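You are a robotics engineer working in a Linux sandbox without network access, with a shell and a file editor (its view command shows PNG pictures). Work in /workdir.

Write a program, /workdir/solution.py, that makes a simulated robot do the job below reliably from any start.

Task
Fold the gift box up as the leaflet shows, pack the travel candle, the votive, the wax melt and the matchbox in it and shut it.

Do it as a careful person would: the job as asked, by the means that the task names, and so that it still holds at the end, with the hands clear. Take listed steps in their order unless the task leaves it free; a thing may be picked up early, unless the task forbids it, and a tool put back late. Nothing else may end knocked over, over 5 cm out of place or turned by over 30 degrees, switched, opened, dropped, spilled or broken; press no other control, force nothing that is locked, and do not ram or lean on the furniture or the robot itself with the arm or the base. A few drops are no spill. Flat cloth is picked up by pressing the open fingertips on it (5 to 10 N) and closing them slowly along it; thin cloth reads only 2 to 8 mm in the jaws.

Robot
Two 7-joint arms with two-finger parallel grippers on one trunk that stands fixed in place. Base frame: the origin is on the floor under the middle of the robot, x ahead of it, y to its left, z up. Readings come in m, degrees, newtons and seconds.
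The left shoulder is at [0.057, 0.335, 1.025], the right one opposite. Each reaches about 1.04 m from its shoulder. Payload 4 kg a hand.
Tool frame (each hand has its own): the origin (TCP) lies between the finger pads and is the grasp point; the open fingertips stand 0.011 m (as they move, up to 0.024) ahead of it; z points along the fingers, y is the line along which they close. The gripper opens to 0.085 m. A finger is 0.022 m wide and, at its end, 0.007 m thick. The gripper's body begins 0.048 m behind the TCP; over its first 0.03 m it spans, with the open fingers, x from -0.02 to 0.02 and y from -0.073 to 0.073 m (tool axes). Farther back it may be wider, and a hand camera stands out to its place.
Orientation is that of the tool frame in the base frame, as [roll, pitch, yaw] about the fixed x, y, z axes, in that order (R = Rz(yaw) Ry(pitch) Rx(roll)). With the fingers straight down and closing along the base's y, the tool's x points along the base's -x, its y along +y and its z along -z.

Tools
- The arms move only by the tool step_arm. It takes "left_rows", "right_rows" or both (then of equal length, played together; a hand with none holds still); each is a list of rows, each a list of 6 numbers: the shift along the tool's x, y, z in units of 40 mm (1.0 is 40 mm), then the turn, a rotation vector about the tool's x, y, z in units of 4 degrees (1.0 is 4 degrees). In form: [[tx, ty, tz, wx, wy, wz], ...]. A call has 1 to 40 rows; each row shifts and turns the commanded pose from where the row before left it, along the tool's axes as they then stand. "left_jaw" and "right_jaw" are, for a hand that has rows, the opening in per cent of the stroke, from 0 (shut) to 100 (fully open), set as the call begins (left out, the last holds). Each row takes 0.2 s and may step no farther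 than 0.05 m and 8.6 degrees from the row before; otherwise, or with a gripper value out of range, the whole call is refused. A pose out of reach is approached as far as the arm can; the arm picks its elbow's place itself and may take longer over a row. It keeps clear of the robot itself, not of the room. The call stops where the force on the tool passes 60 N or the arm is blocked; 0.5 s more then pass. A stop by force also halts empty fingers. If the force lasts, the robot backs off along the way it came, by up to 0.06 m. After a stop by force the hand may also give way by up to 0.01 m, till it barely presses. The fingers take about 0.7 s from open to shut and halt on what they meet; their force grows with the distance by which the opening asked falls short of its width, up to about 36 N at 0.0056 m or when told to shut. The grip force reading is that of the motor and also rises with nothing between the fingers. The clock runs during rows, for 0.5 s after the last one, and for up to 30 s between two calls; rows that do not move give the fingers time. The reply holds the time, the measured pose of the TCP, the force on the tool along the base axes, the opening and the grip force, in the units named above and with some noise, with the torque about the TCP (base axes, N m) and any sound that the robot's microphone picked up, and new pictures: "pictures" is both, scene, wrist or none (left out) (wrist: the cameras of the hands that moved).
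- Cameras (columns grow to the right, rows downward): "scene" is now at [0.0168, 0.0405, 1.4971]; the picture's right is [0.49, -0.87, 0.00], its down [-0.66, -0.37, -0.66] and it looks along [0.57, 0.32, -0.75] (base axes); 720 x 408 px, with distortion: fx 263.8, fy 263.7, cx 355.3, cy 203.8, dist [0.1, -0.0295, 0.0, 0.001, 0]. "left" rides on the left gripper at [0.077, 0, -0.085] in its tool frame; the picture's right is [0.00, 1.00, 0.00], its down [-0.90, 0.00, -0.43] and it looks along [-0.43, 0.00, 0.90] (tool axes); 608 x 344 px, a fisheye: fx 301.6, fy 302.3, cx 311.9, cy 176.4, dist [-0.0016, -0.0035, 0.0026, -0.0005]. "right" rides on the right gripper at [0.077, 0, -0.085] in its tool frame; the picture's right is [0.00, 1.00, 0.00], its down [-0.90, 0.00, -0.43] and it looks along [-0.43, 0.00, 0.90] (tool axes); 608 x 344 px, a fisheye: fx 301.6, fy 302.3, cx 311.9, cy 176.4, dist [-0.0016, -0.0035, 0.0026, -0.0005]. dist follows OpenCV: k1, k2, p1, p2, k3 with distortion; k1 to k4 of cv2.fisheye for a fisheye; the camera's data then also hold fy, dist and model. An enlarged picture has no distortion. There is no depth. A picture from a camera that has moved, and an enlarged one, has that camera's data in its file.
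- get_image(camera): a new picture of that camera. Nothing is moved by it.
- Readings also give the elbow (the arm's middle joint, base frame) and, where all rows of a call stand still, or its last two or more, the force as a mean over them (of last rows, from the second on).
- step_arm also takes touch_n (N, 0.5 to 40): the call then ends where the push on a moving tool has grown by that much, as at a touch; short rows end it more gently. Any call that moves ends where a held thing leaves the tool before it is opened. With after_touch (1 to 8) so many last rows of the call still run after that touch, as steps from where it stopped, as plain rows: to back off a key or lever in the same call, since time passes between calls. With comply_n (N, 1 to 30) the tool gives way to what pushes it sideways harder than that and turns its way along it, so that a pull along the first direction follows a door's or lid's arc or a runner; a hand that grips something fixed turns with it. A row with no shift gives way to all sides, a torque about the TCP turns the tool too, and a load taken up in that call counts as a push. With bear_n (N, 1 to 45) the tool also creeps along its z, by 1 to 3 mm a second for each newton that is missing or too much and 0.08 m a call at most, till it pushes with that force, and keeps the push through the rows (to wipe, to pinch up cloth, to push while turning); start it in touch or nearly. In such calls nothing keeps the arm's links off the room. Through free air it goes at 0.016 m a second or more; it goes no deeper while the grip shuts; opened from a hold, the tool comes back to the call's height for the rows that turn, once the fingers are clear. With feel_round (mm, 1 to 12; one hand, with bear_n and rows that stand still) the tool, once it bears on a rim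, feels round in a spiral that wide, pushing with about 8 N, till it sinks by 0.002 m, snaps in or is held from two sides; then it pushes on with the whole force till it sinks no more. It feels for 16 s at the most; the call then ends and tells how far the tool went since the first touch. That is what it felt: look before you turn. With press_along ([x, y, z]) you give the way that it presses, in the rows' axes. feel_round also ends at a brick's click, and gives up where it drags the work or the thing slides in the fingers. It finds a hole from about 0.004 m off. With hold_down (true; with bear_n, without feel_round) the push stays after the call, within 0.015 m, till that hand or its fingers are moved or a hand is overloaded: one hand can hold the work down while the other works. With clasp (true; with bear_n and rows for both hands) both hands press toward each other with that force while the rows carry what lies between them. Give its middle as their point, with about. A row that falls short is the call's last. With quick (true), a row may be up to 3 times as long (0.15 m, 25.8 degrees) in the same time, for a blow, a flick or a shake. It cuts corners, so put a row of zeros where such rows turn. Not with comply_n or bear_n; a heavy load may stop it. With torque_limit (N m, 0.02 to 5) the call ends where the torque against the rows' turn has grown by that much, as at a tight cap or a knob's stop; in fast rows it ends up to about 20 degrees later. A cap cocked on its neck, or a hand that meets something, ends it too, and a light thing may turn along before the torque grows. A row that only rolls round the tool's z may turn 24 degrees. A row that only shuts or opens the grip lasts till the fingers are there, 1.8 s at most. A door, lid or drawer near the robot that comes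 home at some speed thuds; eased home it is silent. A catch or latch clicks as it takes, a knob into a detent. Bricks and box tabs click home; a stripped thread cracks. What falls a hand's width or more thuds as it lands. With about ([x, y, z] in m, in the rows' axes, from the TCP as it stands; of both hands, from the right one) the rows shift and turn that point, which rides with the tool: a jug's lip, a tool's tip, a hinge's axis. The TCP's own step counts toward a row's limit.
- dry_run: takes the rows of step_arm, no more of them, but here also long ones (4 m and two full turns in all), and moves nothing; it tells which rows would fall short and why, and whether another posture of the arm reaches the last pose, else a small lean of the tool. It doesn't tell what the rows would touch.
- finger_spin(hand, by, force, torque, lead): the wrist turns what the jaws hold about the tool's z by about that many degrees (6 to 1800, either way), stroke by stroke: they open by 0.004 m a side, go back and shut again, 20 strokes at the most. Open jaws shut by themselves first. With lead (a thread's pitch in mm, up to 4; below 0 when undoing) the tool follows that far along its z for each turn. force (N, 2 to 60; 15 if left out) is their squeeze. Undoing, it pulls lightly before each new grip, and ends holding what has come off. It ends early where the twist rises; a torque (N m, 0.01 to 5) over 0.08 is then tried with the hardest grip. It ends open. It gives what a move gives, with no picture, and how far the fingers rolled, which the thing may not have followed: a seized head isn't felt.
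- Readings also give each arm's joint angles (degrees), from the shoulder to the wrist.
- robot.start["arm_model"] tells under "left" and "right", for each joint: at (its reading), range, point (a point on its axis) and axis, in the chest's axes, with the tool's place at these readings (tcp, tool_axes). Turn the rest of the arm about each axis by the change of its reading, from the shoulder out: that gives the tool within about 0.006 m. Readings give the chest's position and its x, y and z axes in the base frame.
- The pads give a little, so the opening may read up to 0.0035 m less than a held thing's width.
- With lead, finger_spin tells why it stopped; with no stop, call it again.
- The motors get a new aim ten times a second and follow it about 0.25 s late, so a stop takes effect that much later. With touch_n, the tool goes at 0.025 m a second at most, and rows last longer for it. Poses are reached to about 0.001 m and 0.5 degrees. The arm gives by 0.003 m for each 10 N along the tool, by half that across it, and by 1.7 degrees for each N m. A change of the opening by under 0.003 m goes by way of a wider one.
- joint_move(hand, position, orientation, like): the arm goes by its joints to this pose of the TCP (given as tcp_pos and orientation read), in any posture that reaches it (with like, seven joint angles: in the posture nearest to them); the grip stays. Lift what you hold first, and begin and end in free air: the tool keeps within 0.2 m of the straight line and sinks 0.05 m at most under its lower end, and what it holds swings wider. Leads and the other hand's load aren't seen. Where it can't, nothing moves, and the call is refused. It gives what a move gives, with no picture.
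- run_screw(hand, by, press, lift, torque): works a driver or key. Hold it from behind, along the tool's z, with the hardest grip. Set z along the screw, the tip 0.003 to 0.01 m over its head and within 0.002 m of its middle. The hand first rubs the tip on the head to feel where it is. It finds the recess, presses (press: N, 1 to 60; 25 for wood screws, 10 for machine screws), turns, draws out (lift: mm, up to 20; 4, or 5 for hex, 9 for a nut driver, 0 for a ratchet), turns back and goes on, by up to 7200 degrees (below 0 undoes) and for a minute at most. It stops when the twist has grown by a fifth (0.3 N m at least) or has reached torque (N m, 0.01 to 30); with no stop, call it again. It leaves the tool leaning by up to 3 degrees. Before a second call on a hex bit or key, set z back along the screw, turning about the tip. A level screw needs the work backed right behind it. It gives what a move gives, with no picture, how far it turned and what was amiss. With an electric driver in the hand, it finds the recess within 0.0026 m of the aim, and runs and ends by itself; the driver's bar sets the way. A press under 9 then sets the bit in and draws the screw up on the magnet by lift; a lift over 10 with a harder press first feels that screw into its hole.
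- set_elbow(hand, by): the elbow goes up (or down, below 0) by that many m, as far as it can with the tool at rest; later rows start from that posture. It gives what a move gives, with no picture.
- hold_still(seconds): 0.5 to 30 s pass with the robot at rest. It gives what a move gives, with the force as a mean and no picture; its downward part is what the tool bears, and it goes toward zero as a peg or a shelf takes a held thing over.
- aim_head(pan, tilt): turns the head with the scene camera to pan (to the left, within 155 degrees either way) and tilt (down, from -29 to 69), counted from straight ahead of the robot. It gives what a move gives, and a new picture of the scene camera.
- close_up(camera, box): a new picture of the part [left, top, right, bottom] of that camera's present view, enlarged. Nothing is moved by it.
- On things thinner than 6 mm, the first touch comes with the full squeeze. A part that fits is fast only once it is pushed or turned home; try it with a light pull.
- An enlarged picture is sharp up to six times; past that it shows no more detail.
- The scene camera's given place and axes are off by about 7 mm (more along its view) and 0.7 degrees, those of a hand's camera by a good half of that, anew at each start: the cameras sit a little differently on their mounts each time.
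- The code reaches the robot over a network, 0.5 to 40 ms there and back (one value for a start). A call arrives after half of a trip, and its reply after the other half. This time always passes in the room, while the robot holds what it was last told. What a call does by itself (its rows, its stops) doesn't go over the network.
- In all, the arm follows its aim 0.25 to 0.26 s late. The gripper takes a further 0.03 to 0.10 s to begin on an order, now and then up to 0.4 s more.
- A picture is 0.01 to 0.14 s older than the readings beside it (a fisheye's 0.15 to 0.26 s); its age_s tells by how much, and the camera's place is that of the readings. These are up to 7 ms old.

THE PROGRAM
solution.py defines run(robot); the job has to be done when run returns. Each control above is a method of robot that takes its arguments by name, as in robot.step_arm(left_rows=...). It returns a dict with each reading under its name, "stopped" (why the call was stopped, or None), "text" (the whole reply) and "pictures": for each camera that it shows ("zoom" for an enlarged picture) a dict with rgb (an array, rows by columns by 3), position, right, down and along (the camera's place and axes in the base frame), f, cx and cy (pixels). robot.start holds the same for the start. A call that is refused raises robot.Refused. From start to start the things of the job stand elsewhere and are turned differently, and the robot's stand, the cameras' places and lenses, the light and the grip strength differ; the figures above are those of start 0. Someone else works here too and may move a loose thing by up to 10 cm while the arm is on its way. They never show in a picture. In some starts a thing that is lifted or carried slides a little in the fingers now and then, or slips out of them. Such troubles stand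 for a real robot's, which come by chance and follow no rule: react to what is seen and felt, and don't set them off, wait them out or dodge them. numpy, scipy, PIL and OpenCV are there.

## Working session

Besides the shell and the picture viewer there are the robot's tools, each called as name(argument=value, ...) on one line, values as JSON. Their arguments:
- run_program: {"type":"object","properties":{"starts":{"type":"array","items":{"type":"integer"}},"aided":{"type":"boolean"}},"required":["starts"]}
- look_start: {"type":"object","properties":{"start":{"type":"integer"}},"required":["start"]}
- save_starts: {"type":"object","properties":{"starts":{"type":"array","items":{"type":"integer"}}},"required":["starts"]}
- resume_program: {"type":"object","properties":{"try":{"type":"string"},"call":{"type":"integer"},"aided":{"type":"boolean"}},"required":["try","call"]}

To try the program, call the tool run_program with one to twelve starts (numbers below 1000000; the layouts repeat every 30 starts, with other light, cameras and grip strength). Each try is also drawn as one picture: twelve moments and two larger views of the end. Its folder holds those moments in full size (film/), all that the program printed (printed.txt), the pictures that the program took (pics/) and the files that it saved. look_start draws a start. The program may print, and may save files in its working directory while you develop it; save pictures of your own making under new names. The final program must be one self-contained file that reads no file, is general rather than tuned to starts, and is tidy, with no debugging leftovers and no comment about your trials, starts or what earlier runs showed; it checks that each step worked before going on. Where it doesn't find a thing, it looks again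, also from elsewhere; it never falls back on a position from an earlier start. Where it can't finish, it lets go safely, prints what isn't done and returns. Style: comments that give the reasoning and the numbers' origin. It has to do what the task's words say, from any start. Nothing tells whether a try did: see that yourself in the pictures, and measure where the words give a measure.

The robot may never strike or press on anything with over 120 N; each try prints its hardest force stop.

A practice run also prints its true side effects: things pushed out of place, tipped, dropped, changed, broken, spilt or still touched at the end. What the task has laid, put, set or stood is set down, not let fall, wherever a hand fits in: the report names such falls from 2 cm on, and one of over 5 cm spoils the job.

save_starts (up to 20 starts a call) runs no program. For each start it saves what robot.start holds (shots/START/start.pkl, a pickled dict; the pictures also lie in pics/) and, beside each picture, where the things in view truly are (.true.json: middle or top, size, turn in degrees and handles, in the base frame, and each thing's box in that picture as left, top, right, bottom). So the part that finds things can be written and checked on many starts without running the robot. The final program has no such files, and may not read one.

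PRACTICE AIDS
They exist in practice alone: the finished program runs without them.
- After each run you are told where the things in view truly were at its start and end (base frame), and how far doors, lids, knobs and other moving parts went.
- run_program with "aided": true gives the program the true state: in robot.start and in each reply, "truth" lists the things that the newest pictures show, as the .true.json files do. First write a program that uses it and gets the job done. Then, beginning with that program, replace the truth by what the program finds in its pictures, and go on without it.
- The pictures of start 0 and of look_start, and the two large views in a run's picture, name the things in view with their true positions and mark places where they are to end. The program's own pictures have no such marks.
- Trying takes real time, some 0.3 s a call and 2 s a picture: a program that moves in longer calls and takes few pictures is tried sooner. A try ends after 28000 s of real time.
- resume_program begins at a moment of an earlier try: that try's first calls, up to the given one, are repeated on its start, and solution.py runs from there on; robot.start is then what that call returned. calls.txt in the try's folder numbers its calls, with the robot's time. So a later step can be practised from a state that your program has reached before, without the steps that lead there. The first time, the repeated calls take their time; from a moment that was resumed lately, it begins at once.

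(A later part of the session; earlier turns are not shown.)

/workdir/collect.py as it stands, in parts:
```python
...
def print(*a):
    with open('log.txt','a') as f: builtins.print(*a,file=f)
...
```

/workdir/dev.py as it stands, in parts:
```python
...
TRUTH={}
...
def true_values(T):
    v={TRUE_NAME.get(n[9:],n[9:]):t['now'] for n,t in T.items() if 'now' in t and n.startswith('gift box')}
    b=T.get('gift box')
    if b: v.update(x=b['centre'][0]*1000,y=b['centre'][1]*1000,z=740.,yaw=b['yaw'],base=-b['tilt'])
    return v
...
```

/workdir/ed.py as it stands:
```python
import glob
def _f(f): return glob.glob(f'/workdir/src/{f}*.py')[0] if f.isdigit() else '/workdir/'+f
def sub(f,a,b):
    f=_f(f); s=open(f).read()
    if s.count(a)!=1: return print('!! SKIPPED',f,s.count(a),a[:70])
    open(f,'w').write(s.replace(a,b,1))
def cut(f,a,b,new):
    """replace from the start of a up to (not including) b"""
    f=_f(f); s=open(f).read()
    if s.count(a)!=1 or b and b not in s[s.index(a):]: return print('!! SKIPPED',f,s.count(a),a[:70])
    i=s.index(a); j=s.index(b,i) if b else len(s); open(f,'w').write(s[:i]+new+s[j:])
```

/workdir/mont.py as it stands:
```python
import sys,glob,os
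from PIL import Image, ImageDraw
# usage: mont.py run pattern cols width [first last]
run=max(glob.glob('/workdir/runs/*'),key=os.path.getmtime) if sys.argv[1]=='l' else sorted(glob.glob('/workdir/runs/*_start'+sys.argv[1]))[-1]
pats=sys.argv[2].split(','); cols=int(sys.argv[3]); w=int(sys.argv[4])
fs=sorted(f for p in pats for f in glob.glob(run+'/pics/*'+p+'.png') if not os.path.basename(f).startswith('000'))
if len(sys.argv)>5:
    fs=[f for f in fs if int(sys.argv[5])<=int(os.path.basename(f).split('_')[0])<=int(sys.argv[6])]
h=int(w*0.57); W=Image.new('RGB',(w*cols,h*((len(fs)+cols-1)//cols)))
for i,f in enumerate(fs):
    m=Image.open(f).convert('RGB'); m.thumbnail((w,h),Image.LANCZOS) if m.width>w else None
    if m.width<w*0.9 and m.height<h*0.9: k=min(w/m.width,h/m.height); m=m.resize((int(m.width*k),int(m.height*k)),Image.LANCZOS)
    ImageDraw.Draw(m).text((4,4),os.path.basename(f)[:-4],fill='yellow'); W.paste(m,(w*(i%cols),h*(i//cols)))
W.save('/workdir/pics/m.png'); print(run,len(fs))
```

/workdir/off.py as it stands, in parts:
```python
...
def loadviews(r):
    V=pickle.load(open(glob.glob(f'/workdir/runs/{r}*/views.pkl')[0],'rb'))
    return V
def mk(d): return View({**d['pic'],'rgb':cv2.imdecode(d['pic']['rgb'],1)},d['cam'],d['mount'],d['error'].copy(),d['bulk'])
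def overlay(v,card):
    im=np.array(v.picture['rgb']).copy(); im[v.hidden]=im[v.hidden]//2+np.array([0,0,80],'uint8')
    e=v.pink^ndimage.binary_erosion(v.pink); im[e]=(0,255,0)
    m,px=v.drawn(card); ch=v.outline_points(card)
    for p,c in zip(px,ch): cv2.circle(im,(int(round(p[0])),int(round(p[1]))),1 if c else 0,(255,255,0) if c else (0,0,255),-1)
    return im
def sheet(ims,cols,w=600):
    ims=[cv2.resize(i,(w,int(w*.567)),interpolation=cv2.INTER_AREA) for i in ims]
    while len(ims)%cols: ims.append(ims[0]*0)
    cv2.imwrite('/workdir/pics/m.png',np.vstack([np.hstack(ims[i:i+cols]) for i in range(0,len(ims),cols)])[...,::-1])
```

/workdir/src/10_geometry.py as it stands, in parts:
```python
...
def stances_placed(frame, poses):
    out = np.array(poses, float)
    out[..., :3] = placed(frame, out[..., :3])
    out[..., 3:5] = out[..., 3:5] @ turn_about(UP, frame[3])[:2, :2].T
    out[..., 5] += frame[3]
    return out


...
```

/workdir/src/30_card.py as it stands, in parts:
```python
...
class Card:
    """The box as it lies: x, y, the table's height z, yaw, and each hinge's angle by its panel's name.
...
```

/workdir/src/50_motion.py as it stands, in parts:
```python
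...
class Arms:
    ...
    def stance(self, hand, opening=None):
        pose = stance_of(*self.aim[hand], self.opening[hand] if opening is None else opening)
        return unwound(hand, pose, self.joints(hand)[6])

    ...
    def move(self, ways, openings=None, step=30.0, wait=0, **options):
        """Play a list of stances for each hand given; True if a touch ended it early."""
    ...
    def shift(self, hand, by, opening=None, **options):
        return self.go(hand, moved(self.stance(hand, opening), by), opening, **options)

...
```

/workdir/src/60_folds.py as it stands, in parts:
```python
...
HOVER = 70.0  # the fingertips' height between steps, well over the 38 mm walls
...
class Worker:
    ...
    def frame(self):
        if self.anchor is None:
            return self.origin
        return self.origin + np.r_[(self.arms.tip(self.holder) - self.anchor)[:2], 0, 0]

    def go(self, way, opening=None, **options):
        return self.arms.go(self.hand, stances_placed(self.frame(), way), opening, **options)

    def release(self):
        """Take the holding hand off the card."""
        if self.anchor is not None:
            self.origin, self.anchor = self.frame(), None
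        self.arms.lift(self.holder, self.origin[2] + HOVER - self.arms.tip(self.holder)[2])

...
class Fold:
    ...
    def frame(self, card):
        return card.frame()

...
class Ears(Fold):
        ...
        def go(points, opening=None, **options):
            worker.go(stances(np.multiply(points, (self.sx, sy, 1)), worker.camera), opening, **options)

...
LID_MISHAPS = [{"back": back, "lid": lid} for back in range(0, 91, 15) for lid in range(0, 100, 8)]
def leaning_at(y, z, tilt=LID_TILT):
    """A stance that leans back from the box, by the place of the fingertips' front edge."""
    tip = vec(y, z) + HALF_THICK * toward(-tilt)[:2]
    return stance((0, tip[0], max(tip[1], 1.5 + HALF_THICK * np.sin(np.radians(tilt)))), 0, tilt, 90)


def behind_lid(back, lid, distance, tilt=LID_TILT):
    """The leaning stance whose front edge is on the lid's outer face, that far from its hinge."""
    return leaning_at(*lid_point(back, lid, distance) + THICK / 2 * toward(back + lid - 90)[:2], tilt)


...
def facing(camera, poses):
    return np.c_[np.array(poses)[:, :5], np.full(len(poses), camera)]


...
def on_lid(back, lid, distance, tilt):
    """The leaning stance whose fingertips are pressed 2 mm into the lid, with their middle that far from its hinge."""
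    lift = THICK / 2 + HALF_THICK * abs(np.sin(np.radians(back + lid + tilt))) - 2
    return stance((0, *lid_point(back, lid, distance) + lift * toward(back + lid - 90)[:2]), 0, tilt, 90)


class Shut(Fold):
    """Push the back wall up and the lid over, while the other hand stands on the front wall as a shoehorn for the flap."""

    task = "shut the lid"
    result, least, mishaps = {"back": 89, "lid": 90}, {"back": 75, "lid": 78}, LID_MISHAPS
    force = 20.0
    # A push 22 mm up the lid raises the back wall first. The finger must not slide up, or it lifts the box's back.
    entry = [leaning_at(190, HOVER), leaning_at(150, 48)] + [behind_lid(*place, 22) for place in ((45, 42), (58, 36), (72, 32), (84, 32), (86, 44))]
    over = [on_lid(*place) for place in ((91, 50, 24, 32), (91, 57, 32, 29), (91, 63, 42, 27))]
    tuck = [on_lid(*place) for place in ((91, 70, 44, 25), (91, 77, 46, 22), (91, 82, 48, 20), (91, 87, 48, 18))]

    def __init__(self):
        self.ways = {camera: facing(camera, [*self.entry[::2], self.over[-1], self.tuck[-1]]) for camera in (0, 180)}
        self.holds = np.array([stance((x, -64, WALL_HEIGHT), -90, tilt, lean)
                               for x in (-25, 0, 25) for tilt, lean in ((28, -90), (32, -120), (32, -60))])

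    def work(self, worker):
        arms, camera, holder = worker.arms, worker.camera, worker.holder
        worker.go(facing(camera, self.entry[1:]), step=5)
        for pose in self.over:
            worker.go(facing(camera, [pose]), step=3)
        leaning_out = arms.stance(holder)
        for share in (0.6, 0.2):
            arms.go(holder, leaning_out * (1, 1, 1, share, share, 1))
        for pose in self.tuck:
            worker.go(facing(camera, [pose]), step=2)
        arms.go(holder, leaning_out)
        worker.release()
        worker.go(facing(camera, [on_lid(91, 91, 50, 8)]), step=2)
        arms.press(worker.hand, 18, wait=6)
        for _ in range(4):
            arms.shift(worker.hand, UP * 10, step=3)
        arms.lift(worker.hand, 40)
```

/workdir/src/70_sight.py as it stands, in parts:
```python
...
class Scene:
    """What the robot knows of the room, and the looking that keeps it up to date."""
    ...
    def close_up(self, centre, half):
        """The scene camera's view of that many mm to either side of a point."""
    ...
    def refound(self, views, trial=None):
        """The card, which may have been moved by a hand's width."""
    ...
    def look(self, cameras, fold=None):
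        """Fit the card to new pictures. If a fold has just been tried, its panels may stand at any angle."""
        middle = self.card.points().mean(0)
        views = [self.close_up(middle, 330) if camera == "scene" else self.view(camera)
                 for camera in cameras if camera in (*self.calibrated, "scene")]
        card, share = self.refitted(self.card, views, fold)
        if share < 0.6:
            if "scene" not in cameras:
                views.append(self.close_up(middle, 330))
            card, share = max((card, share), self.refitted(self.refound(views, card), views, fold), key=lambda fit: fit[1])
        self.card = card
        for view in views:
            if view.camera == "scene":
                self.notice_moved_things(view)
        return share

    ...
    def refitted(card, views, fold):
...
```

```bash
cd /workdir; ./L 60 0 v | sed 's/LS=.*RBE=[0-9/]*$//' | cut -c1-170
```

```text
/workdir/runs/069_start60
[270 440s] STEP fold up the flap
[272 452s] set_elbow right
[275 452s] look3 preview 0.95 at [501 174 210] err [1.8 -1] 0.6 front=92 top=87/92 inner=92/87 back=10 lid=15 
[279 458s] look1 1.00 at [504 166 211] err [-0.1 -2] 0.0 base=-24 front=92 top=87/92 inner=92/87 back=10 lid=15 
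[279 458s] hold 1.1s worker right cam 90.0 margin 16 holder [-19.3 148.8 6] [9.2 26.3 120.6] [0.6 0 20.6]
[292 476s] look3 0.94 at [502 177 210] err [1.7 -0.2] 0.5 front=90 top=87/92 inner=92/87 back=12 lid=12 flap=56 
[292 476s] STEP fold up the right wing
[295 491s] set_elbow left
[296 492s] set_elbow left
[297 492s] set_elbow right
[300 492s] look3 preview 0.92 at [500 175 210] err [-0.1 -0.8] -0.3 front=89 top=87/92 inner=92/87 back=11 lid=12 flap=57 
[304 498s] look1 0.99 at [502 172 210] err [-0.1 1.5] 0.3 base=-23 front=89 top=87/92 inner=92/87 back=12 lid=12 flap=57 
[304 498s] hold 1.1s worker left cam 0.0 margin 16 holder [-24.8 161 8.2] [23.4 -27.5 -29.6] [-0.1 0.9 19]
[318 519s] look3 0.95 at [503 177 210] err [-0.4 -0.4] -0.2 front=88 top=86/92 inner=92/87 back=12 lid=11 flap=58/55 
[318 519s] STEP fold up the left wing
[321 530s] set_elbow right
[322 531s] set_elbow left
[323 532s] set_elbow right
[326 532s] look3 preview 0.97 at [504 178 210] err [0.4 -0.5] 0.0 front=88 top=86/92 inner=92/87 back=11 lid=12 flap=57 
[330 538s] look1 1.00 at [505 174 211] err [-0.1 1.2] -0.7 base=-23 front=88 top=86/92 inner=92/87 back=11 lid=12 flap=57 
[330 538s] hold 0.9s worker left cam 180.0 margin 16 holder [21.8 164.2 4.2] [-0 -36.3 -0.2] [0.6 0.7 20.4]
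[344 559s] look3 0.96 at [498 175 211] err [0.9 -1.1] -0.3 front=89 top=86/92 inner=92/87 back=11 lid=12 flap=56 
[344 559s] STEP stand the lid up again
[346 565s] set_elbow left
[347 566s] set_elbow right
[350 566s] look3 preview 0.93 at [497 174 212] err [-0.9 -0.9] -0.8 front=90 top=86/92 inner=92/87 back=12 lid=11 flap=53 
[354 572s] look1 1.00 at [498 174 212] err [0.2 -1.4] -0.5 front=90 top=86/92 inner=92/87 back=12 lid=11 flap=53 
[354 572s] hold 1.1s worker right cam (-90, -180 margin 16 holder [-17.2 -12.3 7.1] [8.7 26.6 61.9] [0.7 0.6 22.2]
[366 600s] look3 0.78 at [493 175 212] err [-1.7 0.7] 0.1 front=90 top=86/92 inner=92/87 back=42 lid=24 flap=54 
[368 606s] set_elbow left
[369 607s] set_elbow right
[372 607s] look3 preview 0.89 at [495 175 211] err [0.4 -0.3] 0.5 front=88 top=86/92 inner=92/87 back=41 lid=25 flap=55 
[376 612s] look1 0.63 at [493 177 213] err [-0.8 2.5] -1.6 front=88 top=86/92 inner=92/87 back=42 lid=25 flap=55 
[376 612s] hold 0.7s worker right cam 180 margin 16 holder [-24.8 -65.2 37.3] [-0.9 32 121.6] [0.8 1.1 16.5]
[378 620s] work:1427 L[-24.4 -65.6 37]F[-0 -1 20] R[-0.2 59.5 50.9]F[-1 2 1] w0,0 base=-2 back=89 lid=35 flap=56? LW=92 RW=91 box [0.4 -0.3] -0.5
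[380 621s] work:1429 L[-24.4 -65.2 36.9]F[-2 -1 19] R[-0.5 46.1 51.7]F[0 3 2] w0,0 base=-2 back=91 lid=55 flap=56 LW=92 RW=91? box [0.4 -0.3] -0.5
[382 623s] work:1429 L[-24.3 -65.3 36.9]F[-1 -1 20] R[0.1 36.3 54.2]F[-0 2 0] w0,0 base=-1 back=91 lid=61 flap=56 LW=92 RW=91? box [0.4 -0.3] -0.5
[384 624s] work:1429 L[-24.3 -65.3 36.9]F[-1 -0 19] R[0.3 26.3 55.1]F[1 1 1] w0,0 base=-1 back=91 lid=66 flap=56 LW=92? RW=91 box [0.4 -0.3] -0.5
[386 625s] work:1432 L[-24.1 -65.4 36.7]F[-1 -2 17] R[0.1 26.4 55.8]F[1 2 2] w0,0 base=0 back=91 lid=63 flap=61 LW=92 RW=91 box [0.4 -0.3] -0.5
[388 626s] work:1432 L[-24.5 -65.8 36.9]F[-2 -3 21] R[0.1 27.3 57.3]F[1 3 5] w0,0 base=0 back=91 lid=61 flap=78 LW=92 RW=91 box [0.4 -0.3] -0.5
[390 628s] work:1434 L[-24.5 -65.8 36.9]F[-1 -3 20] R[0 27 57.3]F[5 8 10] w0,0 base=0 back=91 lid=60 flap=78 LW=92 RW=91 box [0.4 -0.3] -0.5
[392 629s] work:1434 L[-24.6 -65.8 36.8]F[-1 -3 20] R[-1.6 21.7 50.3]F[1 7 6] w0,0 base=0 back=91 lid=72 flap=98 LW=92 RW=91 box [0.4 -0.3] -0.5
[394 630s] work:1434 L[-24.6 -65.8 36.8]F[-1 -2 20] R[-1.7 17.9 46.1]F[-0 4 4] w0,0 base=0 back=91 lid=79 flap=100 LW=92 RW=91? box [0.4 -0.3] -0.5
[396 631s] work:1434 L[-24.6 -66 36.8]F[0 -4 19] R[-2 17.3 44.4]F[0 3 7] w0,0 base=0 back=91 lid=81 flap=100 LW=92 RW=91? box [0.4 -0.3] -0.5
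[398 633s] work:1435 L[-24.5 -66.7 36.2]F[-1 -0 19] R[-0.7 15.3 40.7]F[-1 2 3] w0,0 base=0 back=91 lid=87 flap=93 LW=92 RW=91? box [0.4 -0.3] -0.5
[400 634s] release:1052 L[-20.8 -65.4 59.7]F[-0 -0 1] R[-0.9 16.4 40.3]F[-1 2 3] w0,0 base=0 back=91 lid=87 flap=92 LW=92 RW=91? box [0.7 -1.6] -0.5
[402 635s] release:1052 L[-21.1 -65.4 70.2]F[-1 -1 -0] R[-0.7 16.4 40.2]F[-1 1 2] w0,0 base=0 back=90 lid=88 flap=92 LW=92 RW=91? box [0.7 -1.6] -0.5
[404 636s] work:1437 L[-22.1 -61.8 69.8]F[-0 0 0] R[-0.4 16.4 36.3]F[1 1 3] w0,0 base=0 back=88 lid=94 flap=85 LW=92 RW=91? box [0.9 -5.2] 0.5
[406 638s] press:776 L[-22 -61.7 70]F[-0 -0 -0] R[-0.7 16.8 34.6]F[-0 0 14] w0,0 base=0 back=88 lid=96 flap=85? LW=92 RW=91 box [0.9 -5.2] 0.5
[408 640s] work:1440 L[-23.3 -61.8 69.9]F[1 -0 0] R[-0.8 17.6 35.1]F[-1 0 6] w0,0 base=0 back=87 lid=96 flap=85? LW=92 RW=91 box [3.1 -5.4] -0.5
[410 641s] work:1440 L[-24.7 -62.2 69.9]F[-0 -0 -1] R[-0.4 19 41.7]F[-0 1 -0] w0,0 base=0 back=87 lid=96 flap=83 LW=92 RW=91? box [4.5 -5.1] -0.5
[412 643s] work:1440 L[-24.7 -62.3 69.9]F[0 1 0] R[0.2 18.5 50.7]F[-0 0 0] w0,0 base=0 back=87 lid=96 flap=83 LW=92 RW=91? box [4.5 -5.1] -0.5
[414 644s] work:1440 L[-24.7 -62.3 69.9]F[0 -0 0] R[-0.7 17.7 60.6]F[-0 -1 0] w0,0 base=0 back=87 lid=96 flap=83 LW=92 RW=91? box [4.5 -5.1] -0.5
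[416 646s] work:1441 L[-24.7 -62.3 69.9]F[0 0 1] R[0.2 18 102.2]F[0 -0 0] w0,0 base=0 back=87 lid=96 flap=83 LW=92 RW=91? box [4.5 -5.1] -0.5
[418 649s] after L[-24.7 -62.3 69.9]F[0 0 1] R[0.2 18 102.2]F[0 -0 0] w0,0 base=0 back=87 lid=96 flap=83 LW=92 RW=91? box [4.5 -5.1] -0.5
[421 649s] look3 0.82 at [490 173 212] err [-1.1 -3.5] -0.5 front=86/89 top=86/92 inner=92/87 back=88 lid=96 flap=55/83 
```

```bash
cd /workdir; ls runs/069_start60/pics | grep zoom.png | tail -24 | tr '\n' ' '; n=$(ls runs/069_start60/pics | grep zoom.png | tail -21 | head -1 | cut -d_ -f1); python3 mont.py 60 zoom 4 400 $n $((n+40))
```

```text
413_zoom.png 419_zoom.png 426_zoom.png 428_zoom.png 430_zoom.png 432_zoom.png 434_zoom.png 436_zoom.png 438_zoom.png 440_zoom.png 442_zoom.png 444_zoom.png 446_zoom.png 448_zoom.png 450_zoom.png 452_zoom.png 454_zoom.png 456_zoom.png 458_zoom.png 460_zoom.png 463_zoom.png 465_zoom.png 467_zoom.png 470_zoom.png /workdir/runs/069_start60 20
```

View /workdir/pics/m.png

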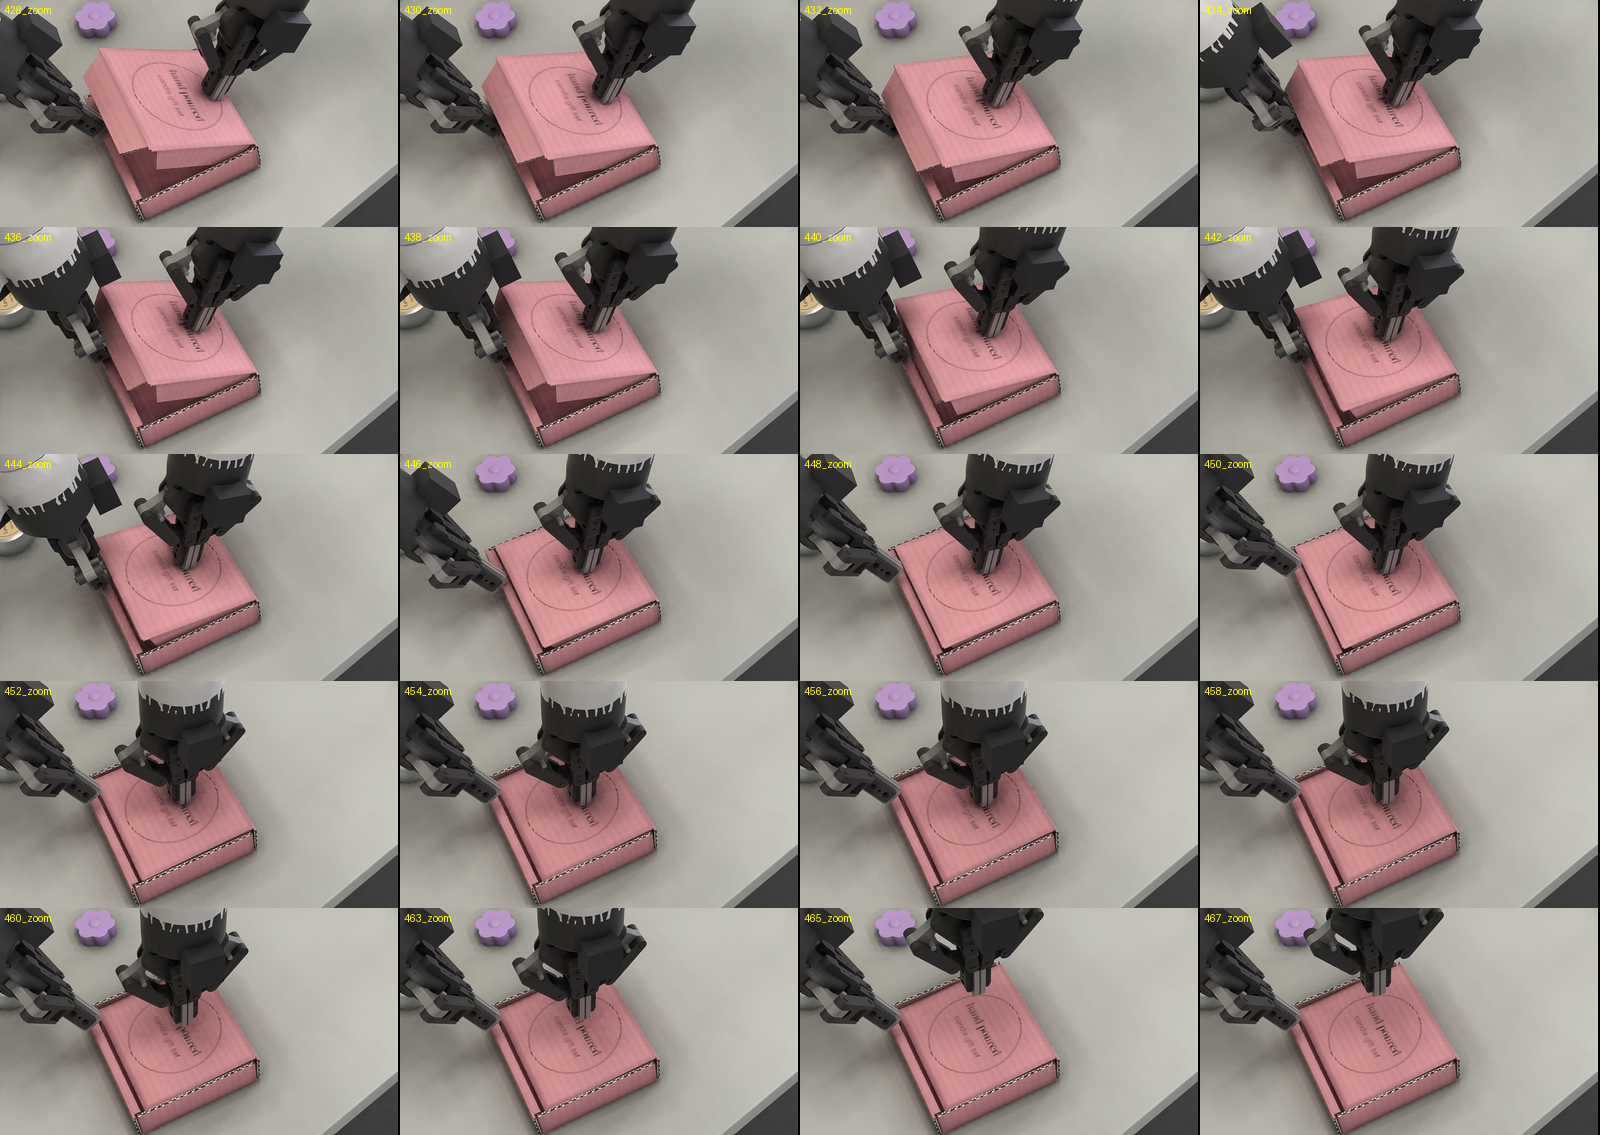

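```bash
cd /workdir; cat src/40_*.py
```

```text
# ---------------------------------------------------------------------------------------------
# Seeing
# ---------------------------------------------------------------------------------------------

# Colours as (log red/green, log blue/green), less those of the picture's greys. Taken that way
# they vary by about 0.03 between cameras and lights. The candle's is its label's, the matchbox's its top's.
COLOURS = {"grey": (0, 0), "card": (0.30, 0.06), "travel candle": (0.14, -0.26), "votive": (0.23, -0.70),
           "wax melt": (0.19, 0.32), "matchbox": (-0.28, 0.30)}
LABEL = {name: number for number, name in enumerate([*COLOURS, "dark"])}

# The task gives a good half of 7 mm and 0.7 degrees as a hand camera's error, and all of it for the
# scene camera.
ERROR_SPREAD = np.repeat([[5, 0.4], [8, 0.7]], 3, axis=1)

RIM = [along_outline(panel[3], 6) for panel in PANELS.values()]
RIM_PANEL = np.repeat(np.arange(len(RIM)), [len(rim) for rim in RIM])
RIM_ENDS = np.cumsum([len(rim) for rim in RIM])[:-1]
RIM = np.vstack(RIM)


def card_rim(maps, eye):
    """The rim of each panel's face toward the eye. The cut edges are brown and don't count."""
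    axes, shifts = (np.array(part) for part in zip(*maps.values()))
    from_above = ((eye - shifts) * axes[:, :, 2]).sum(1) > THICK / 2
    shifts = shifts + axes[:, :, 2] * THICK * from_above[:, None]
    return (axes[RIM_PANEL] @ RIM[:, :, None])[:, :, 0] + shifts[RIM_PANEL]


def closed(mask, size=5):
    return cv2.morphologyEx(mask.astype(np.uint8), cv2.MORPH_CLOSE, np.ones((size, size), np.uint8)) > 0


def depth_in(mask):
    return cv2.distanceTransform(mask.astype(np.uint8), cv2.DIST_L2, 5)


class View:
    """A picture with its pixels sorted by colour.

    error holds the camera's shift and turn on its mount, in the mount's axes. blockers are spheres
    round what may hide the card.
    """

    def __init__(self, picture, camera, mount, error, blockers):
        self.picture, self.camera, self.mount, self.error = picture, camera, mount, error
        self.smooth = cv2.GaussianBlur(np.asarray(picture["rgb"], np.float32), (0, 0), 0.7) + 4
        light = self.smooth.mean(2)
        colour = np.log(self.smooth[..., [0, 2]] / self.smooth[..., 1:2])
        greys = (light > 80) & (np.abs(colour[..., 0]) < 0.2) & (np.abs(colour[..., 1] + 0.1) < 0.3)
        if not greys.any():
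            raise Failed("a picture shows nothing to judge its colours by")
        colour -= np.median(colour[greys], axis=0)
        self.light = light / np.median(light[greys])
        self.labels = np.argmin([((colour - known) ** 2).sum(2) for known in COLOURS.values()], 0).astype(np.uint8)
        self.labels[self.light < 0.33] = LABEL["dark"]
        self.pink = closed(self.labels == LABEL["card"])  # closed over the creases and the slits
        self.blocked = self.discs(blockers + [0, 0, 0, 3])
        self.hidden = (self.blocked | ~closed(self.labels != LABEL["dark"], 9)) & ~self.pink
        self.usable = depth_in(np.pad(~self.hidden, 1))[1:-1, 1:-1] > 3
        # The distance to the pink's outline, with hidden pixels taken to be like their nearest neighbours.
        nearest = ndimage.distance_transform_edt(self.hidden, return_distances=False, return_indices=True)
        filled = self.pink[tuple(nearest)]
        signed = np.where(filled, 0.5 - depth_in(filled), depth_in(~filled) - 0.5)
        self.outline_distance = cv2.GaussianBlur(signed.clip(-200, 200), (0, 0), 0.8)

    def eye(self):
        return vec(*self.picture["position"]) * 1000 + self.mount @ self.error[:3]

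    def project(self, points):
        """The columns and rows of points, by OpenCV's lens models; far off the picture if behind it."""
        p = self.picture
        axes = turn(self.mount @ self.error[3:]) @ np.column_stack([p["right"], p["down"], p["along"]])
        x, y, z = np.moveaxis((points - self.eye()) @ axes, -1, 0)
        k = p.get("dist")
        if p.get("model") == "fisheye":
            off = np.hypot(x, y) + 1e-9
            angle = np.arctan2(off, z)
            scale = angle * np.polyval([*k[::-1], 1], np.minimum(angle, 1.3) ** 2) / off
            x, y = x * scale, y * scale
        else:
            x, y = x / np.maximum(z, 1), y / np.maximum(z, 1)
            if k is not None:
                r2 = np.minimum(x * x + y * y, 3)
                scale = np.polyval([k[4], k[1], k[0], 1], r2) + 2 * np.clip(k[2] * y + k[3] * x, -0.1, 0.1)
                x, y = x * scale + k[3] * r2, y * scale + k[2] * r2
        return np.stack([p["cx"] + p["f"] * x, p["cy"] + p.get("fy", p["f"]) * y], -1).clip(-5000, 5000)

    def discs(self, spheres):
        mask = np.zeros(self.labels.shape, np.uint8)
        rays = spheres[:, :3] - self.eye()
        distance = np.linalg.norm(rays, axis=1)
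        ahead = (rays @ self.picture["along"] > 0.3 * distance) & (distance > spheres[:, 3] * 1.05)
        across = np.cross(rays, self.picture["down"] + 0.01 * np.asarray(self.picture["right"]))
        across /= np.linalg.norm(across, axis=1, keepdims=True)
        upward = np.cross(rays, across) / distance[:, None]
        ring = toward(np.arange(0, 360, 30))
        for centre, radius, a, b, far in zip(*(part[ahead] for part in (spheres[:, :3], spheres[:, 3], across, upward, distance))):
            rim = centre + radius / np.sqrt(1 - (radius / far) ** 2) * (ring[:, :1] * a + ring[:, 1:2] * b)
            cv2.fillPoly(mask, [self.project(rim).round().astype(np.int32)], 1)
        return mask > 0

    def sample(self, image, points, outside=0):
        """An image's values where points are seen."""
        at = np.atleast_3d(self.project(points).reshape(-1, points.shape[-2], 2)).astype(np.float32)
        values = cv2.remap(image, at, None, cv2.INTER_NEAREST, borderValue=outside)
        return values.reshape(points.shape[:-1] + image.shape[2:])

    def drawn(self, card):
        """The card's silhouette, and the pixels of its rim points."""
        pixels = self.project(card_rim(card.maps(), self.eye()))
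        mask = np.zeros(self.labels.shape, np.uint8)
        for face in np.split((pixels * 8).round().astype(np.int32), RIM_ENDS):
            cv2.fillPoly(mask, [face], 1, shift=3)
        return mask > 0, pixels

    def area_per_pixel(self, card):
        return (np.linalg.norm(card.frame()[:3] - self.eye()) / self.picture["f"]) ** 2

    def outline_points(self, card):
        """Which rim points lie on the silhouette's outline, where nothing hides it."""
        mask, pixels = self.drawn(card)
        pixels = pixels[None].astype(np.float32)
        depth = cv2.remap(depth_in(closed(mask)), pixels, None, cv2.INTER_LINEAR, borderValue=9)[0]
        usable = cv2.remap(self.usable.astype(np.uint8), pixels, None, cv2.INTER_NEAREST)[0]
        return (depth < 1.8) & (usable > 0)

    def offsets(self, maps, chosen):
        """How many pixels those rim points lie outside the pink."""
        pixels = self.project(card_rim(maps, self.eye())[chosen])
        return ndimage.map_coordinates(self.outline_distance, pixels.T[::-1], order=1, mode="nearest")


def agreement(card, views):
    """The area in square mm where the model covers pink, less that where it covers something else."""
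    total = 0.0
    for view in views:
        mask = view.drawn(card)[0]
        total += (2 * np.count_nonzero(mask & view.pink) - np.count_nonzero(mask & ~view.hidden)) * view.area_per_pixel(card)
    return total


def scanned(card, views, name, values, reluctance=0.5):
    """The card with that one value tried in turn; the present one is kept unless another is clearly better."""
    trials = [card] + [card.changed({name: value}) for value in values]
    return max(trials, key=lambda trial: agreement(trial, views) - reluctance * abs(trial[name] - card[name]))


def fitted(card, views, spread, errors=None, prior=None):
    """Fit the card's outline to the pink one by robust Gauss-Newton steps.

    spread names the values to fit, with how far each may be from the prior's. errors, if given, are
    the cameras' mounting errors and are fitted too, in place. Returns the card, the share of its
    visible outline that lies within 2 pixels or 2.5 mm of the pink's, and how uncertain each value remains.
    """
    names, cameras = list(spread), sorted({view.camera for view in views}) if errors else []
    x = np.concatenate([[card[name] for name in names]] + [errors[camera] for camera in cameras])
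    expected = np.r_[[(prior or card)[name] for name in names], np.zeros(6 * len(cameras))]
    sigma = np.concatenate([list(spread.values())] + [ERROR_SPREAD[int(camera == "scene")] for camera in cameras])

    def unpack(x):
        for i, camera in enumerate(cameras):
            errors[camera][:] = x[len(names) + 6 * i:][:6]
        return card.changed(dict(zip(names, x)))

    def offsets(x):
        maps = unpack(x).maps()
        return np.concatenate([view.offsets(maps, part) for view, part in zip(views, chosen)])

    for pixels in (12, 6, 3, 2, 1.5) if not errors else (20, 12, 6, 3, 2, 1.5, 1.5):
        chosen = [view.outline_points(unpack(x)) for view in views]
        for _ in range(2):
            now = offsets(x)
            slopes = np.stack([(offsets(x + 0.1 * unit) - now) / 0.1 for unit in np.eye(len(x))], 1)
            # Neighbouring points share their errors, so ten of them count as one.
            weights = 0.1 / (1 + (now / pixels) ** 2) ** 2
            stiffness = slopes.T @ (slopes * weights[:, None]) + np.diag(sigma ** -2.0)
            x = x - np.linalg.solve(stiffness, slopes.T @ (weights * now) + (x - expected) / sigma ** 2)
    sizes = np.concatenate([np.linalg.norm(card_rim(unpack(x).maps(), view.eye())[part] - view.eye(), axis=1) / view.picture["f"]
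                            for view, part in zip(views, chosen)])
    close = np.abs(offsets(x)) < np.maximum(2, 2.5 / sizes)
    doubt = dict(zip(names, np.sqrt(np.diag(np.linalg.inv(stiffness)))))
    return unpack(x), close.sum() / max(len(close), 40), doubt


def plane_grid(centre, half, spacing):
    """Points on the level plane through centre; the first index runs along x, the second along y."""
    steps = np.arange(-half, half + spacing / 2, spacing)
    return centre + np.stack([*np.meshgrid(steps, steps, indexing="ij"), np.zeros((len(steps),) * 2)], -1)


def find_blank(view, table, doubt):
    """The flat blank as the pink patch of about its area, 690 square cm; None if there is none."""
    grid = plane_grid(vec(500, 0, table + THICK), 1000, 4)
    patches, count = ndimage.label(ndimage.binary_opening(view.sample(view.pink.astype(np.uint8), grid), iterations=2))
    areas = np.bincount(patches.ravel())[1:] * 16
    if not count or areas.max() < 40000:
        return None
    middle = grid[patches == np.argmax(areas) + 1].mean(0)
    offset = Card(dict(x=0, y=0, z=0, yaw=0)).points().mean(0)[1]
    fits = []
    for half in (0, 180):  # the outline is nearly the same end for end, so both ways are fitted
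        trials = [Card(dict(zip("xyz", middle - toward(yaw + 90) * offset), z=table, yaw=yaw))
                  for yaw in range(half, half + 180, 6)]
        rough = max(trials, key=lambda card: agreement(card, [view]))
        fits.append(fitted(rough, [view], dict(x=30, y=30, yaw=15, z=doubt)))
    card, share, _ = max(fits, key=lambda fit: fit[1])
    return card if share > 0.7 else None


class TableMap:
    """Where the table is bare, and a cloud of points over whatever else stands on it."""

    SPACING = 5.0

    def __init__(self, view, blank):
        self.view, self.level = view, blank["z"]
        self.grid = plane_grid(vec(500, -100, self.level), 900, self.SPACING)
        # The table is the smooth grey round the blank. Even against the grey wall its edge is a step
        # of over 2 per cent a pixel. Its holes are the blank and the loose things.
        steps = np.hypot(*(cv2.Sobel(np.log(view.smooth), -1, dx, 1 - dx) for dx in (0, 1))).max(2) / 8
        plain = (steps < 0.014) & (view.labels == LABEL["grey"]) & (view.light > 0.55) & ~view.blocked
        patches = view.sample(ndimage.label(ndimage.binary_opening(plain, iterations=2))[0].astype(np.float32), self.grid).astype(int)
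        self.card = self.flat(view.drawn(blank)[0])
        beside = np.bincount(patches[self.grown(self.card, 40)], minlength=2)[1:]
        bare = self.grown(np.isin(patches, 1 + np.flatnonzero(beside > 0.1 * beside.max())), 7)
        hull = np.zeros(bare.shape, np.uint8)
        self.top = cv2.fillConvexPoly(hull, cv2.convexHull(np.argwhere(bare)[:, ::-1].astype(np.int32)), 1) > 0
        self.open_ground = bare | (self.grown(self.card, 20) & self.top)
        self.room, self.points = None, None

    def flat(self, mask):
        return self.view.sample(mask.astype(np.uint8), self.grid) > 0

    def grown(self, mask, radius):
        return depth_in(~mask) * self.SPACING <= radius

    def opened(self, mask, radius):
        return self.grown(depth_in(mask) * self.SPACING > radius, radius)

    def at(self, image, points):
        cells = np.round((points[..., :2] - self.grid[0, 0, :2]) / self.SPACING).astype(int)
        return image[tuple(np.moveaxis(cells.clip(0, len(image) - 1), -1, 0))]

    def complete(self, things):
        """Count the places of the loose things as bare, and raise obstacles over the rest."""
        view = self.view
        loose = self.flat(view.discs(np.array([(*thing.middle(), 48) for thing in things])))
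        free = ~self.opened(~(self.open_ground | (loose & self.top)), 9)
        self.room = depth_in(free) * self.SPACING
        floor = self.flat((view.light < 0.65) & np.isin(view.labels, (LABEL["grey"], LABEL["dark"]))) & ~self.top
        clear = free | floor | loose | self.grown(self.card, 10)
        # What is narrower than 30 mm is the table's own edge or a leg; what is nearer than 230 mm, the robot.
        taken = self.opened(self.flat(~view.blocked) & ~clear, 15) & (self.grid[..., 0] > 230)
        # One picture has no depth, so each thing is taken to be as tall as its outline allows, up to the leaflet's 270 mm.
        columns = self.grid[::3, ::3][taken[::3, ::3]][:, None] + np.arange(0, 280, 18.0)[:, None] * UP
        eye = view.eye()
        behind = eye + (columns - eye) * ((eye[2] - self.level) / (eye[2] - columns[..., 2:]))
        self.points = columns[np.cumsum(self.at(clear, behind), axis=1) == 0]


# Each thing's height, the width at which it is gripped, its length across that, and the area
# and height of the patch of its colour. The votive and the melt show their sides too.
THINGS = {"travel candle": (26, 48, 48, 1130, 26), "matchbox": (17, 36, 53, 1850, 17),
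          "votive": (28, 41, 41, 1320, 14), "wax melt": (18, 44, 46, 1400, 9)}


class Thing:
    """A thing to pack: the middle of its foot, and the azimuth of its length."""

    def __init__(self, name, foot, heading=0.0):
        self.name, self.foot, self.heading = name, foot, heading
        self.height, self.width, self.length = THINGS[name][:3]
        self.round = name != "matchbox"
        self.radius = (self.length if self.round else np.hypot(self.width, self.length)) / 2

    def middle(self):
        return self.foot + UP * self.height / 2

    def points(self, heights=(0.4, 1)):
        corners = vec((1, 1, 0), (1, -1, 0), (-1, -1, 0), (-1, 1, 0)) * (self.length, self.width, 0) / 2
        rim = toward(np.arange(0, 360, 22.5)) * self.radius if self.round else np.vstack([corners, along_outline(corners, 9)])
        rim = np.vstack([rim, rim * 0.5])
        return np.vstack([placed((*self.foot, self.heading), rim + UP * self.height * h) for h in heights])


def find_thing(view, name, ground, near, within, spacing=1.5):
    """The thing whose foot is about as high as near and within that far of it; None if it isn't seen."""
    height, width, _, area, level = THINGS[name]
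    grid = plane_grid(near + UP * level, within + 45, spacing)
    labels, size = view.sample(view.labels, grid), round(8 / spacing) | 1
    # Where the votive's yellow blurs into the grey table, it has the candle's colour.
    near_votive = depth_in(closed(labels != LABEL["votive"], size)) < 4 / spacing
    labels[near_votive & (labels == LABEL["travel candle"])] = LABEL["votive"]
    own = ndimage.binary_fill_holes(closed(labels == LABEL[name], size))  # over the lettering
    patches, count = ndimage.label(~closed(~own, size))
    found = []
    for number, box in enumerate(ndimage.find_objects(patches), 1):
        cells = grid[box][patches[box] == number]
        middle = cells.mean(0)
        ray = view.eye() - middle
        sides = width * 2 * (height - level) * np.hypot(*ray[:2]) / ray[2]
        misfit = abs(np.log(len(cells) * spacing ** 2 / (area + sides)))
        if misfit > 0.4 or np.linalg.norm(middle[:2] - near[:2]) > within:
            continue
        spreads, directions = np.linalg.eigh(np.cov(cells[:, :2].T))
        ring = middle + toward(np.arange(0, 360, 15)) * 55
        # Bare table round it tells it from the pieces of the other kit, some of which have its colour.
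        if spreads[1] > 5 * spreads[0] or ground.at(ground.open_ground, ring).mean() < 0.35:
            continue
        (x, y), (a, b), angle = cv2.minAreaRect(cells[:, :2].astype(np.float32))
        heading = angle + 90 * (b > a)
        if name == "matchbox":
            middle = vec(x, y, middle[2])
        found.append((misfit + np.linalg.norm(middle - near) / 1500, Thing(name, middle - UP * level, heading)))
    return min(found, key=lambda pair: pair[0])[1] if found else None
```

```bash
cd /workdir; cat off.py; cat > e.py <<'EOF'
from ed import *
s=open('src/60_folds.py').read()
i=s.index('class Shut(Fold)')
s=s[:i]+'''class Shut(Fold):
    """Push the back wall up and the lid over, while the other hand stands on the front wall and tucks the flap in."""

    task = "shut the lid"
    result, least, mishaps = {"back": 88, "lid": 93, "flap": 85}, {"back": 75, "lid": 82}, LID_MISHAPS
    force = 20.0
    # A push 22 mm up the lid raises the back wall first. The finger must not slide up, or it lifts the box's back.
    entry = [leaning_at(190, HOVER), leaning_at(150, 48)]
    entry += [behind_lid(*place, 22) for place in ((45, 42), (58, 36), (72, 32), (84, 32), (86, 44))]
    entry += [on_lid(*place) for place in ((91, 50, 24, 32), (91, 57, 32, 29), (91, 63, 42, 27))]
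    # The lid's way on, and how much of its lean the holding hand keeps. That hand rocks upright to bend the
    # flap in, lets it slide down behind the wall, and leans out again to let the lid's edge by.
    tuck = [(on_lid(*place), share) for *place, share in ((91, 63, 42, 27, 0.6), (91, 67, 43, 27, 0), (91, 77, 46, 24, 0),
                                                           (91, 82, 48, 21, 0.2), (91, 87, 48, 18, 0.4), (91, 87, 48, 18, 1))]
    flush = on_lid(91, 90, 48, 16)

    def __init__(self):
        self.ways = {camera: facing(camera, [*self.entry[::3], self.flush]) for camera in (0, 180)}
        self.holds = np.array([stance((x, -64, WALL_HEIGHT), -90, tilt, lean)
                               for x in (-25, 0, 25) for tilt, lean in ((28, -90), (32, -120), (32, -60))])

    def work(self, worker):
        arms, hand, camera = worker.arms, worker.hand, worker.camera

        def follows():
            """Whether the lid has come along; the arm gives 3 mm to its spring."""
            return arms.tip(hand)[2] - arms.stance(hand)[2] < 7

        worker.go(facing(camera, self.entry[1:]), step=4)
        if follows():
            leaning_out = arms.stance(worker.holder)
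            for pose, share in self.tuck:
                arms.move({hand: stances_placed(worker.frame(), facing(camera, [pose])),
                           worker.holder: leaning_out * (1, 1, 1, share, share, 1)}, step=2)
        if follows():
            worker.release()
            worker.go(facing(camera, [self.flush]), step=1, wait=2)
            arms.shift(hand, UP * 15, step=3)
            arms.shift(hand, UP * 60, step=12)
        else:  # let it up while the box is still held, as it springs back hard enough to shove the box
            worker.go(facing(camera, self.entry[::-1]), step=8)
'''
open('src/60_folds.py','w').write(s)
EOF
python3 e.py; ./B
```

```text
import sys,glob,pickle,zlib,time,os
os.chdir('/tmp')
exec(''.join(open(f).read()+'\n' for f in sorted(glob.glob('/workdir/src/*.py')))+open('/workdir/dev.py').read())
log=print
def load(r,k):
    f=glob.glob(f'/workdir/runs/{r}*/ck_{k:02d}_*.bin')[0]; blob=open(f,'rb').read()
    class R: pass
    rb=R(); rb.start=pickle.loads(zlib.decompress(blob)).get('reading') or pickle.load(open('/workdir/shots/12/start.pkl','rb'))
    job=Job(rb); restore(job,blob); return job
def topmap(job,frames=(),extra=None):
    sc=job.scene; g=sc.ground; im=np.zeros(g.room.shape+(3,),'uint8'); im[g.room>0]=90; im[g.room>22]=130
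    k=3; im=cv2.resize(im,None,fx=k,fy=k,interpolation=cv2.INTER_NEAREST)
    def dots(p,c):
        for q in ((p[:,:2]-g.grid[0,0,:2])/5*k).astype(int): cv2.circle(im,(int(q[1]),int(q[0])),1,c,-1)
    dots(g.points,(200,0,0)); dots(sc.card.points(),(255,150,150))
    for t in sc.things.values(): dots(t.points(),(255,255,0))
    for f in frames: dots(placed(f,FLAT_OUTLINE),(0,255,0))
    if extra is not None: dots(extra,(0,200,255))
    return im[::-1,::-1][100:900]
def loadviews(r):
    V=pickle.load(open(glob.glob(f'/workdir/runs/{r}*/views.pkl')[0],'rb'))
    return V
def mk(d): return View({**d['pic'],'rgb':cv2.imdecode(d['pic']['rgb'],1)},d['cam'],d['mount'],d['error'].copy(),d['bulk'])
def overlay(v,card):
    im=np.array(v.picture['rgb']).copy(); im[v.hidden]=im[v.hidden]//2+np.array([0,0,80],'uint8')
    e=v.pink^ndimage.binary_erosion(v.pink); im[e]=(0,255,0)
    m,px=v.drawn(card); ch=v.outline_points(card)
    for p,c in zip(px,ch): cv2.circle(im,(int(round(p[0])),int(round(p[1]))),1 if c else 0,(255,255,0) if c else (0,0,255),-1)
    return im
def sheet(ims,cols,w=600):
    ims=[cv2.resize(i,(w,int(w*.567)),interpolation=cv2.INTER_AREA) for i in ims]
    while len(ims)%cols: ims.append(ims[0]*0)
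    cv2.imwrite('/workdir/pics/m.png',np.vstack([np.hstack(ims[i:i+cols]) for i in range(0,len(ims),cols)])[...,::-1])
```

```bash
cd /workdir; cat > e.py <<'EOF'
from ed import *
sub('70','''        card, share = self.refitted(self.card, views, fold)
        if share < 0.6:
            if "scene" not in cameras:
                views.append(self.close_up(middle, 330))
            card, share = max((card, share), self.refitted(self.refound(views, card), views, fold), key=lambda fit: fit[1])
        self.card = card
''','''        card, share = self.refitted(self.card, views, fold)
        if share < 0.65:
            if "scene" not in cameras:
                views.append(self.close_up(middle, 330))
            trials = [self.refitted(self.refound(views, trial), views, fold) for trial in (self.card, card)]
            card, share = max((card, share), *trials, key=lambda fit: fit[1])
        self.card = card
''')
EOF
python3 e.py; cat > t.py <<'EOF'
exec(open('/workdir/off.py').read())
ims=[]
for r in ('063','064','065','069'):
    V=loadviews(r)
    for i in range(len(V)-2):
        if [d['cam'] for d in V[i:i+3]]!=['left','right','scene']: continue
        T=true_values(V[i+2]['truth'])
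        if V[i]['card']['back']<30 or V[i]['card']['left wing']<50: continue
        views=[mk(d) for d in V[i:i+3]]
        sc=Scene(None,None); sc.card=Card(V[i]['card']); sc.calibrated=list(HANDS); it=iter(views)
        sc.view=lambda c:next(it); sc.close_up=lambda *a:next(it)
        TRUTH.clear(); TRUTH.update(V[i+2]['truth']); t=time.time()
        print(r,V[i]['n'],end=' '); sc.look([*HANDS,'scene'],Shut()); print('   ',round(time.time()-t,1))
        if r=='064' and i>len(V)-5 or r=='069' and i>len(V)-5: ims+=[overlay(v,sc.card) for v in views]
sheet(ims,3,520)
EOF
python3 t.py | sed 's/LS=.*RBE=[0-9/]*$//' | cut -c1-200
```

```text
063 485   look3 0.89 at [483. 185. 213.] err [ 0.6 -1.6] -0.3 front=85/89 top=87/91 inner=92/87 back=45 lid=23 flap=94/92 
    0.5
063 520   look3 0.95 at [456. 230. 212.] err [-0.1 -1.4] 0.3 front=88 top=87/91 inner=92/88 back=70 lid=42 flap=91/78 
    2.3
063 525   look3 0.86 at [457. 228. 212.] err [ 0.3 -3.2] 0.2 front=85/89 top=87/91 inner=92/88 back=55/70 lid=21/26 flap=83/78 
    0.6
063 560   look3 0.97 at [436. 264. 210.] err [-0.1 -1.8] -0.2 front=88 top=87/91 inner=92/88 back=72 lid=41 flap=91/77 
    2.5
063 565   look3 0.84 at [437. 261. 210.] err [-0.5 -4.9] 0.0 front=83/89 top=87/91 inner=92/88 back=63/51 lid=11/26 flap=88/77 
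    4.9
063 601   look3 0.47 at [450. 238. 209.] err [  1.2 -34.6] -0.1 front=86/89 top=87/91 inner=92/88 back=93/71 lid=32/40 flap=91/78 
    5.2
063 606   look3 0.61 at [437. 260. 209.] err [ 0.4 -9.8] -0.4 front=85/89 top=87/91 inner=92/88 back=69/51 lid=6/26 flap=92/78 
    4.4
063 642   look3 0.51 at [447. 243. 209.] err [  0.3 -33.8] -0.2 front=85/89 top=87/91 inner=92/88 back=89/72 lid=38/41 flap=90/78 
    2.1
064 399   look3 0.93 at [486. 186. 213.] err [ 0.7 -2.2] -0.7 front=85/89 top=87/92 inner=92/87 back=44/91 lid=24 flap=95 
    0.5
064 444   look3 0.90 at [438. 252. 213.] err [ 0. -0.] -0.1 front=92 top=87/92 inner=92/87 back=47/51 lid=38/35 flap=89/93 
    2.8
065 399   look3 0.95 at [486. 184. 212.] err [ 0.3 -2. ] -0.5 front=85/89 top=87/92 inner=92/87 back=44/92 lid=24 flap=94 
    1.2
065 452   look3 0.75 at [470. 205. 211.] err [ 0.8 -6.2] 0.6 front=81/89 top=87/91 inner=92/87 back=75/62 lid=51/64 flap=98/92 
    0.9
069 370   look3 0.90 at [496. 174. 212.] err [ 0.6 -1.2] 0.3 front=86/89 top=86/92 inner=92/87 back=42 lid=24 flap=58 
    0.5
069 419   look3 0.84 at [490. 173. 211.] err [-1.  -3.5] -0.4 front=86/89 top=86/92 inner=92/87 back=89 lid=97 flap=54/83 
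    0.6
```

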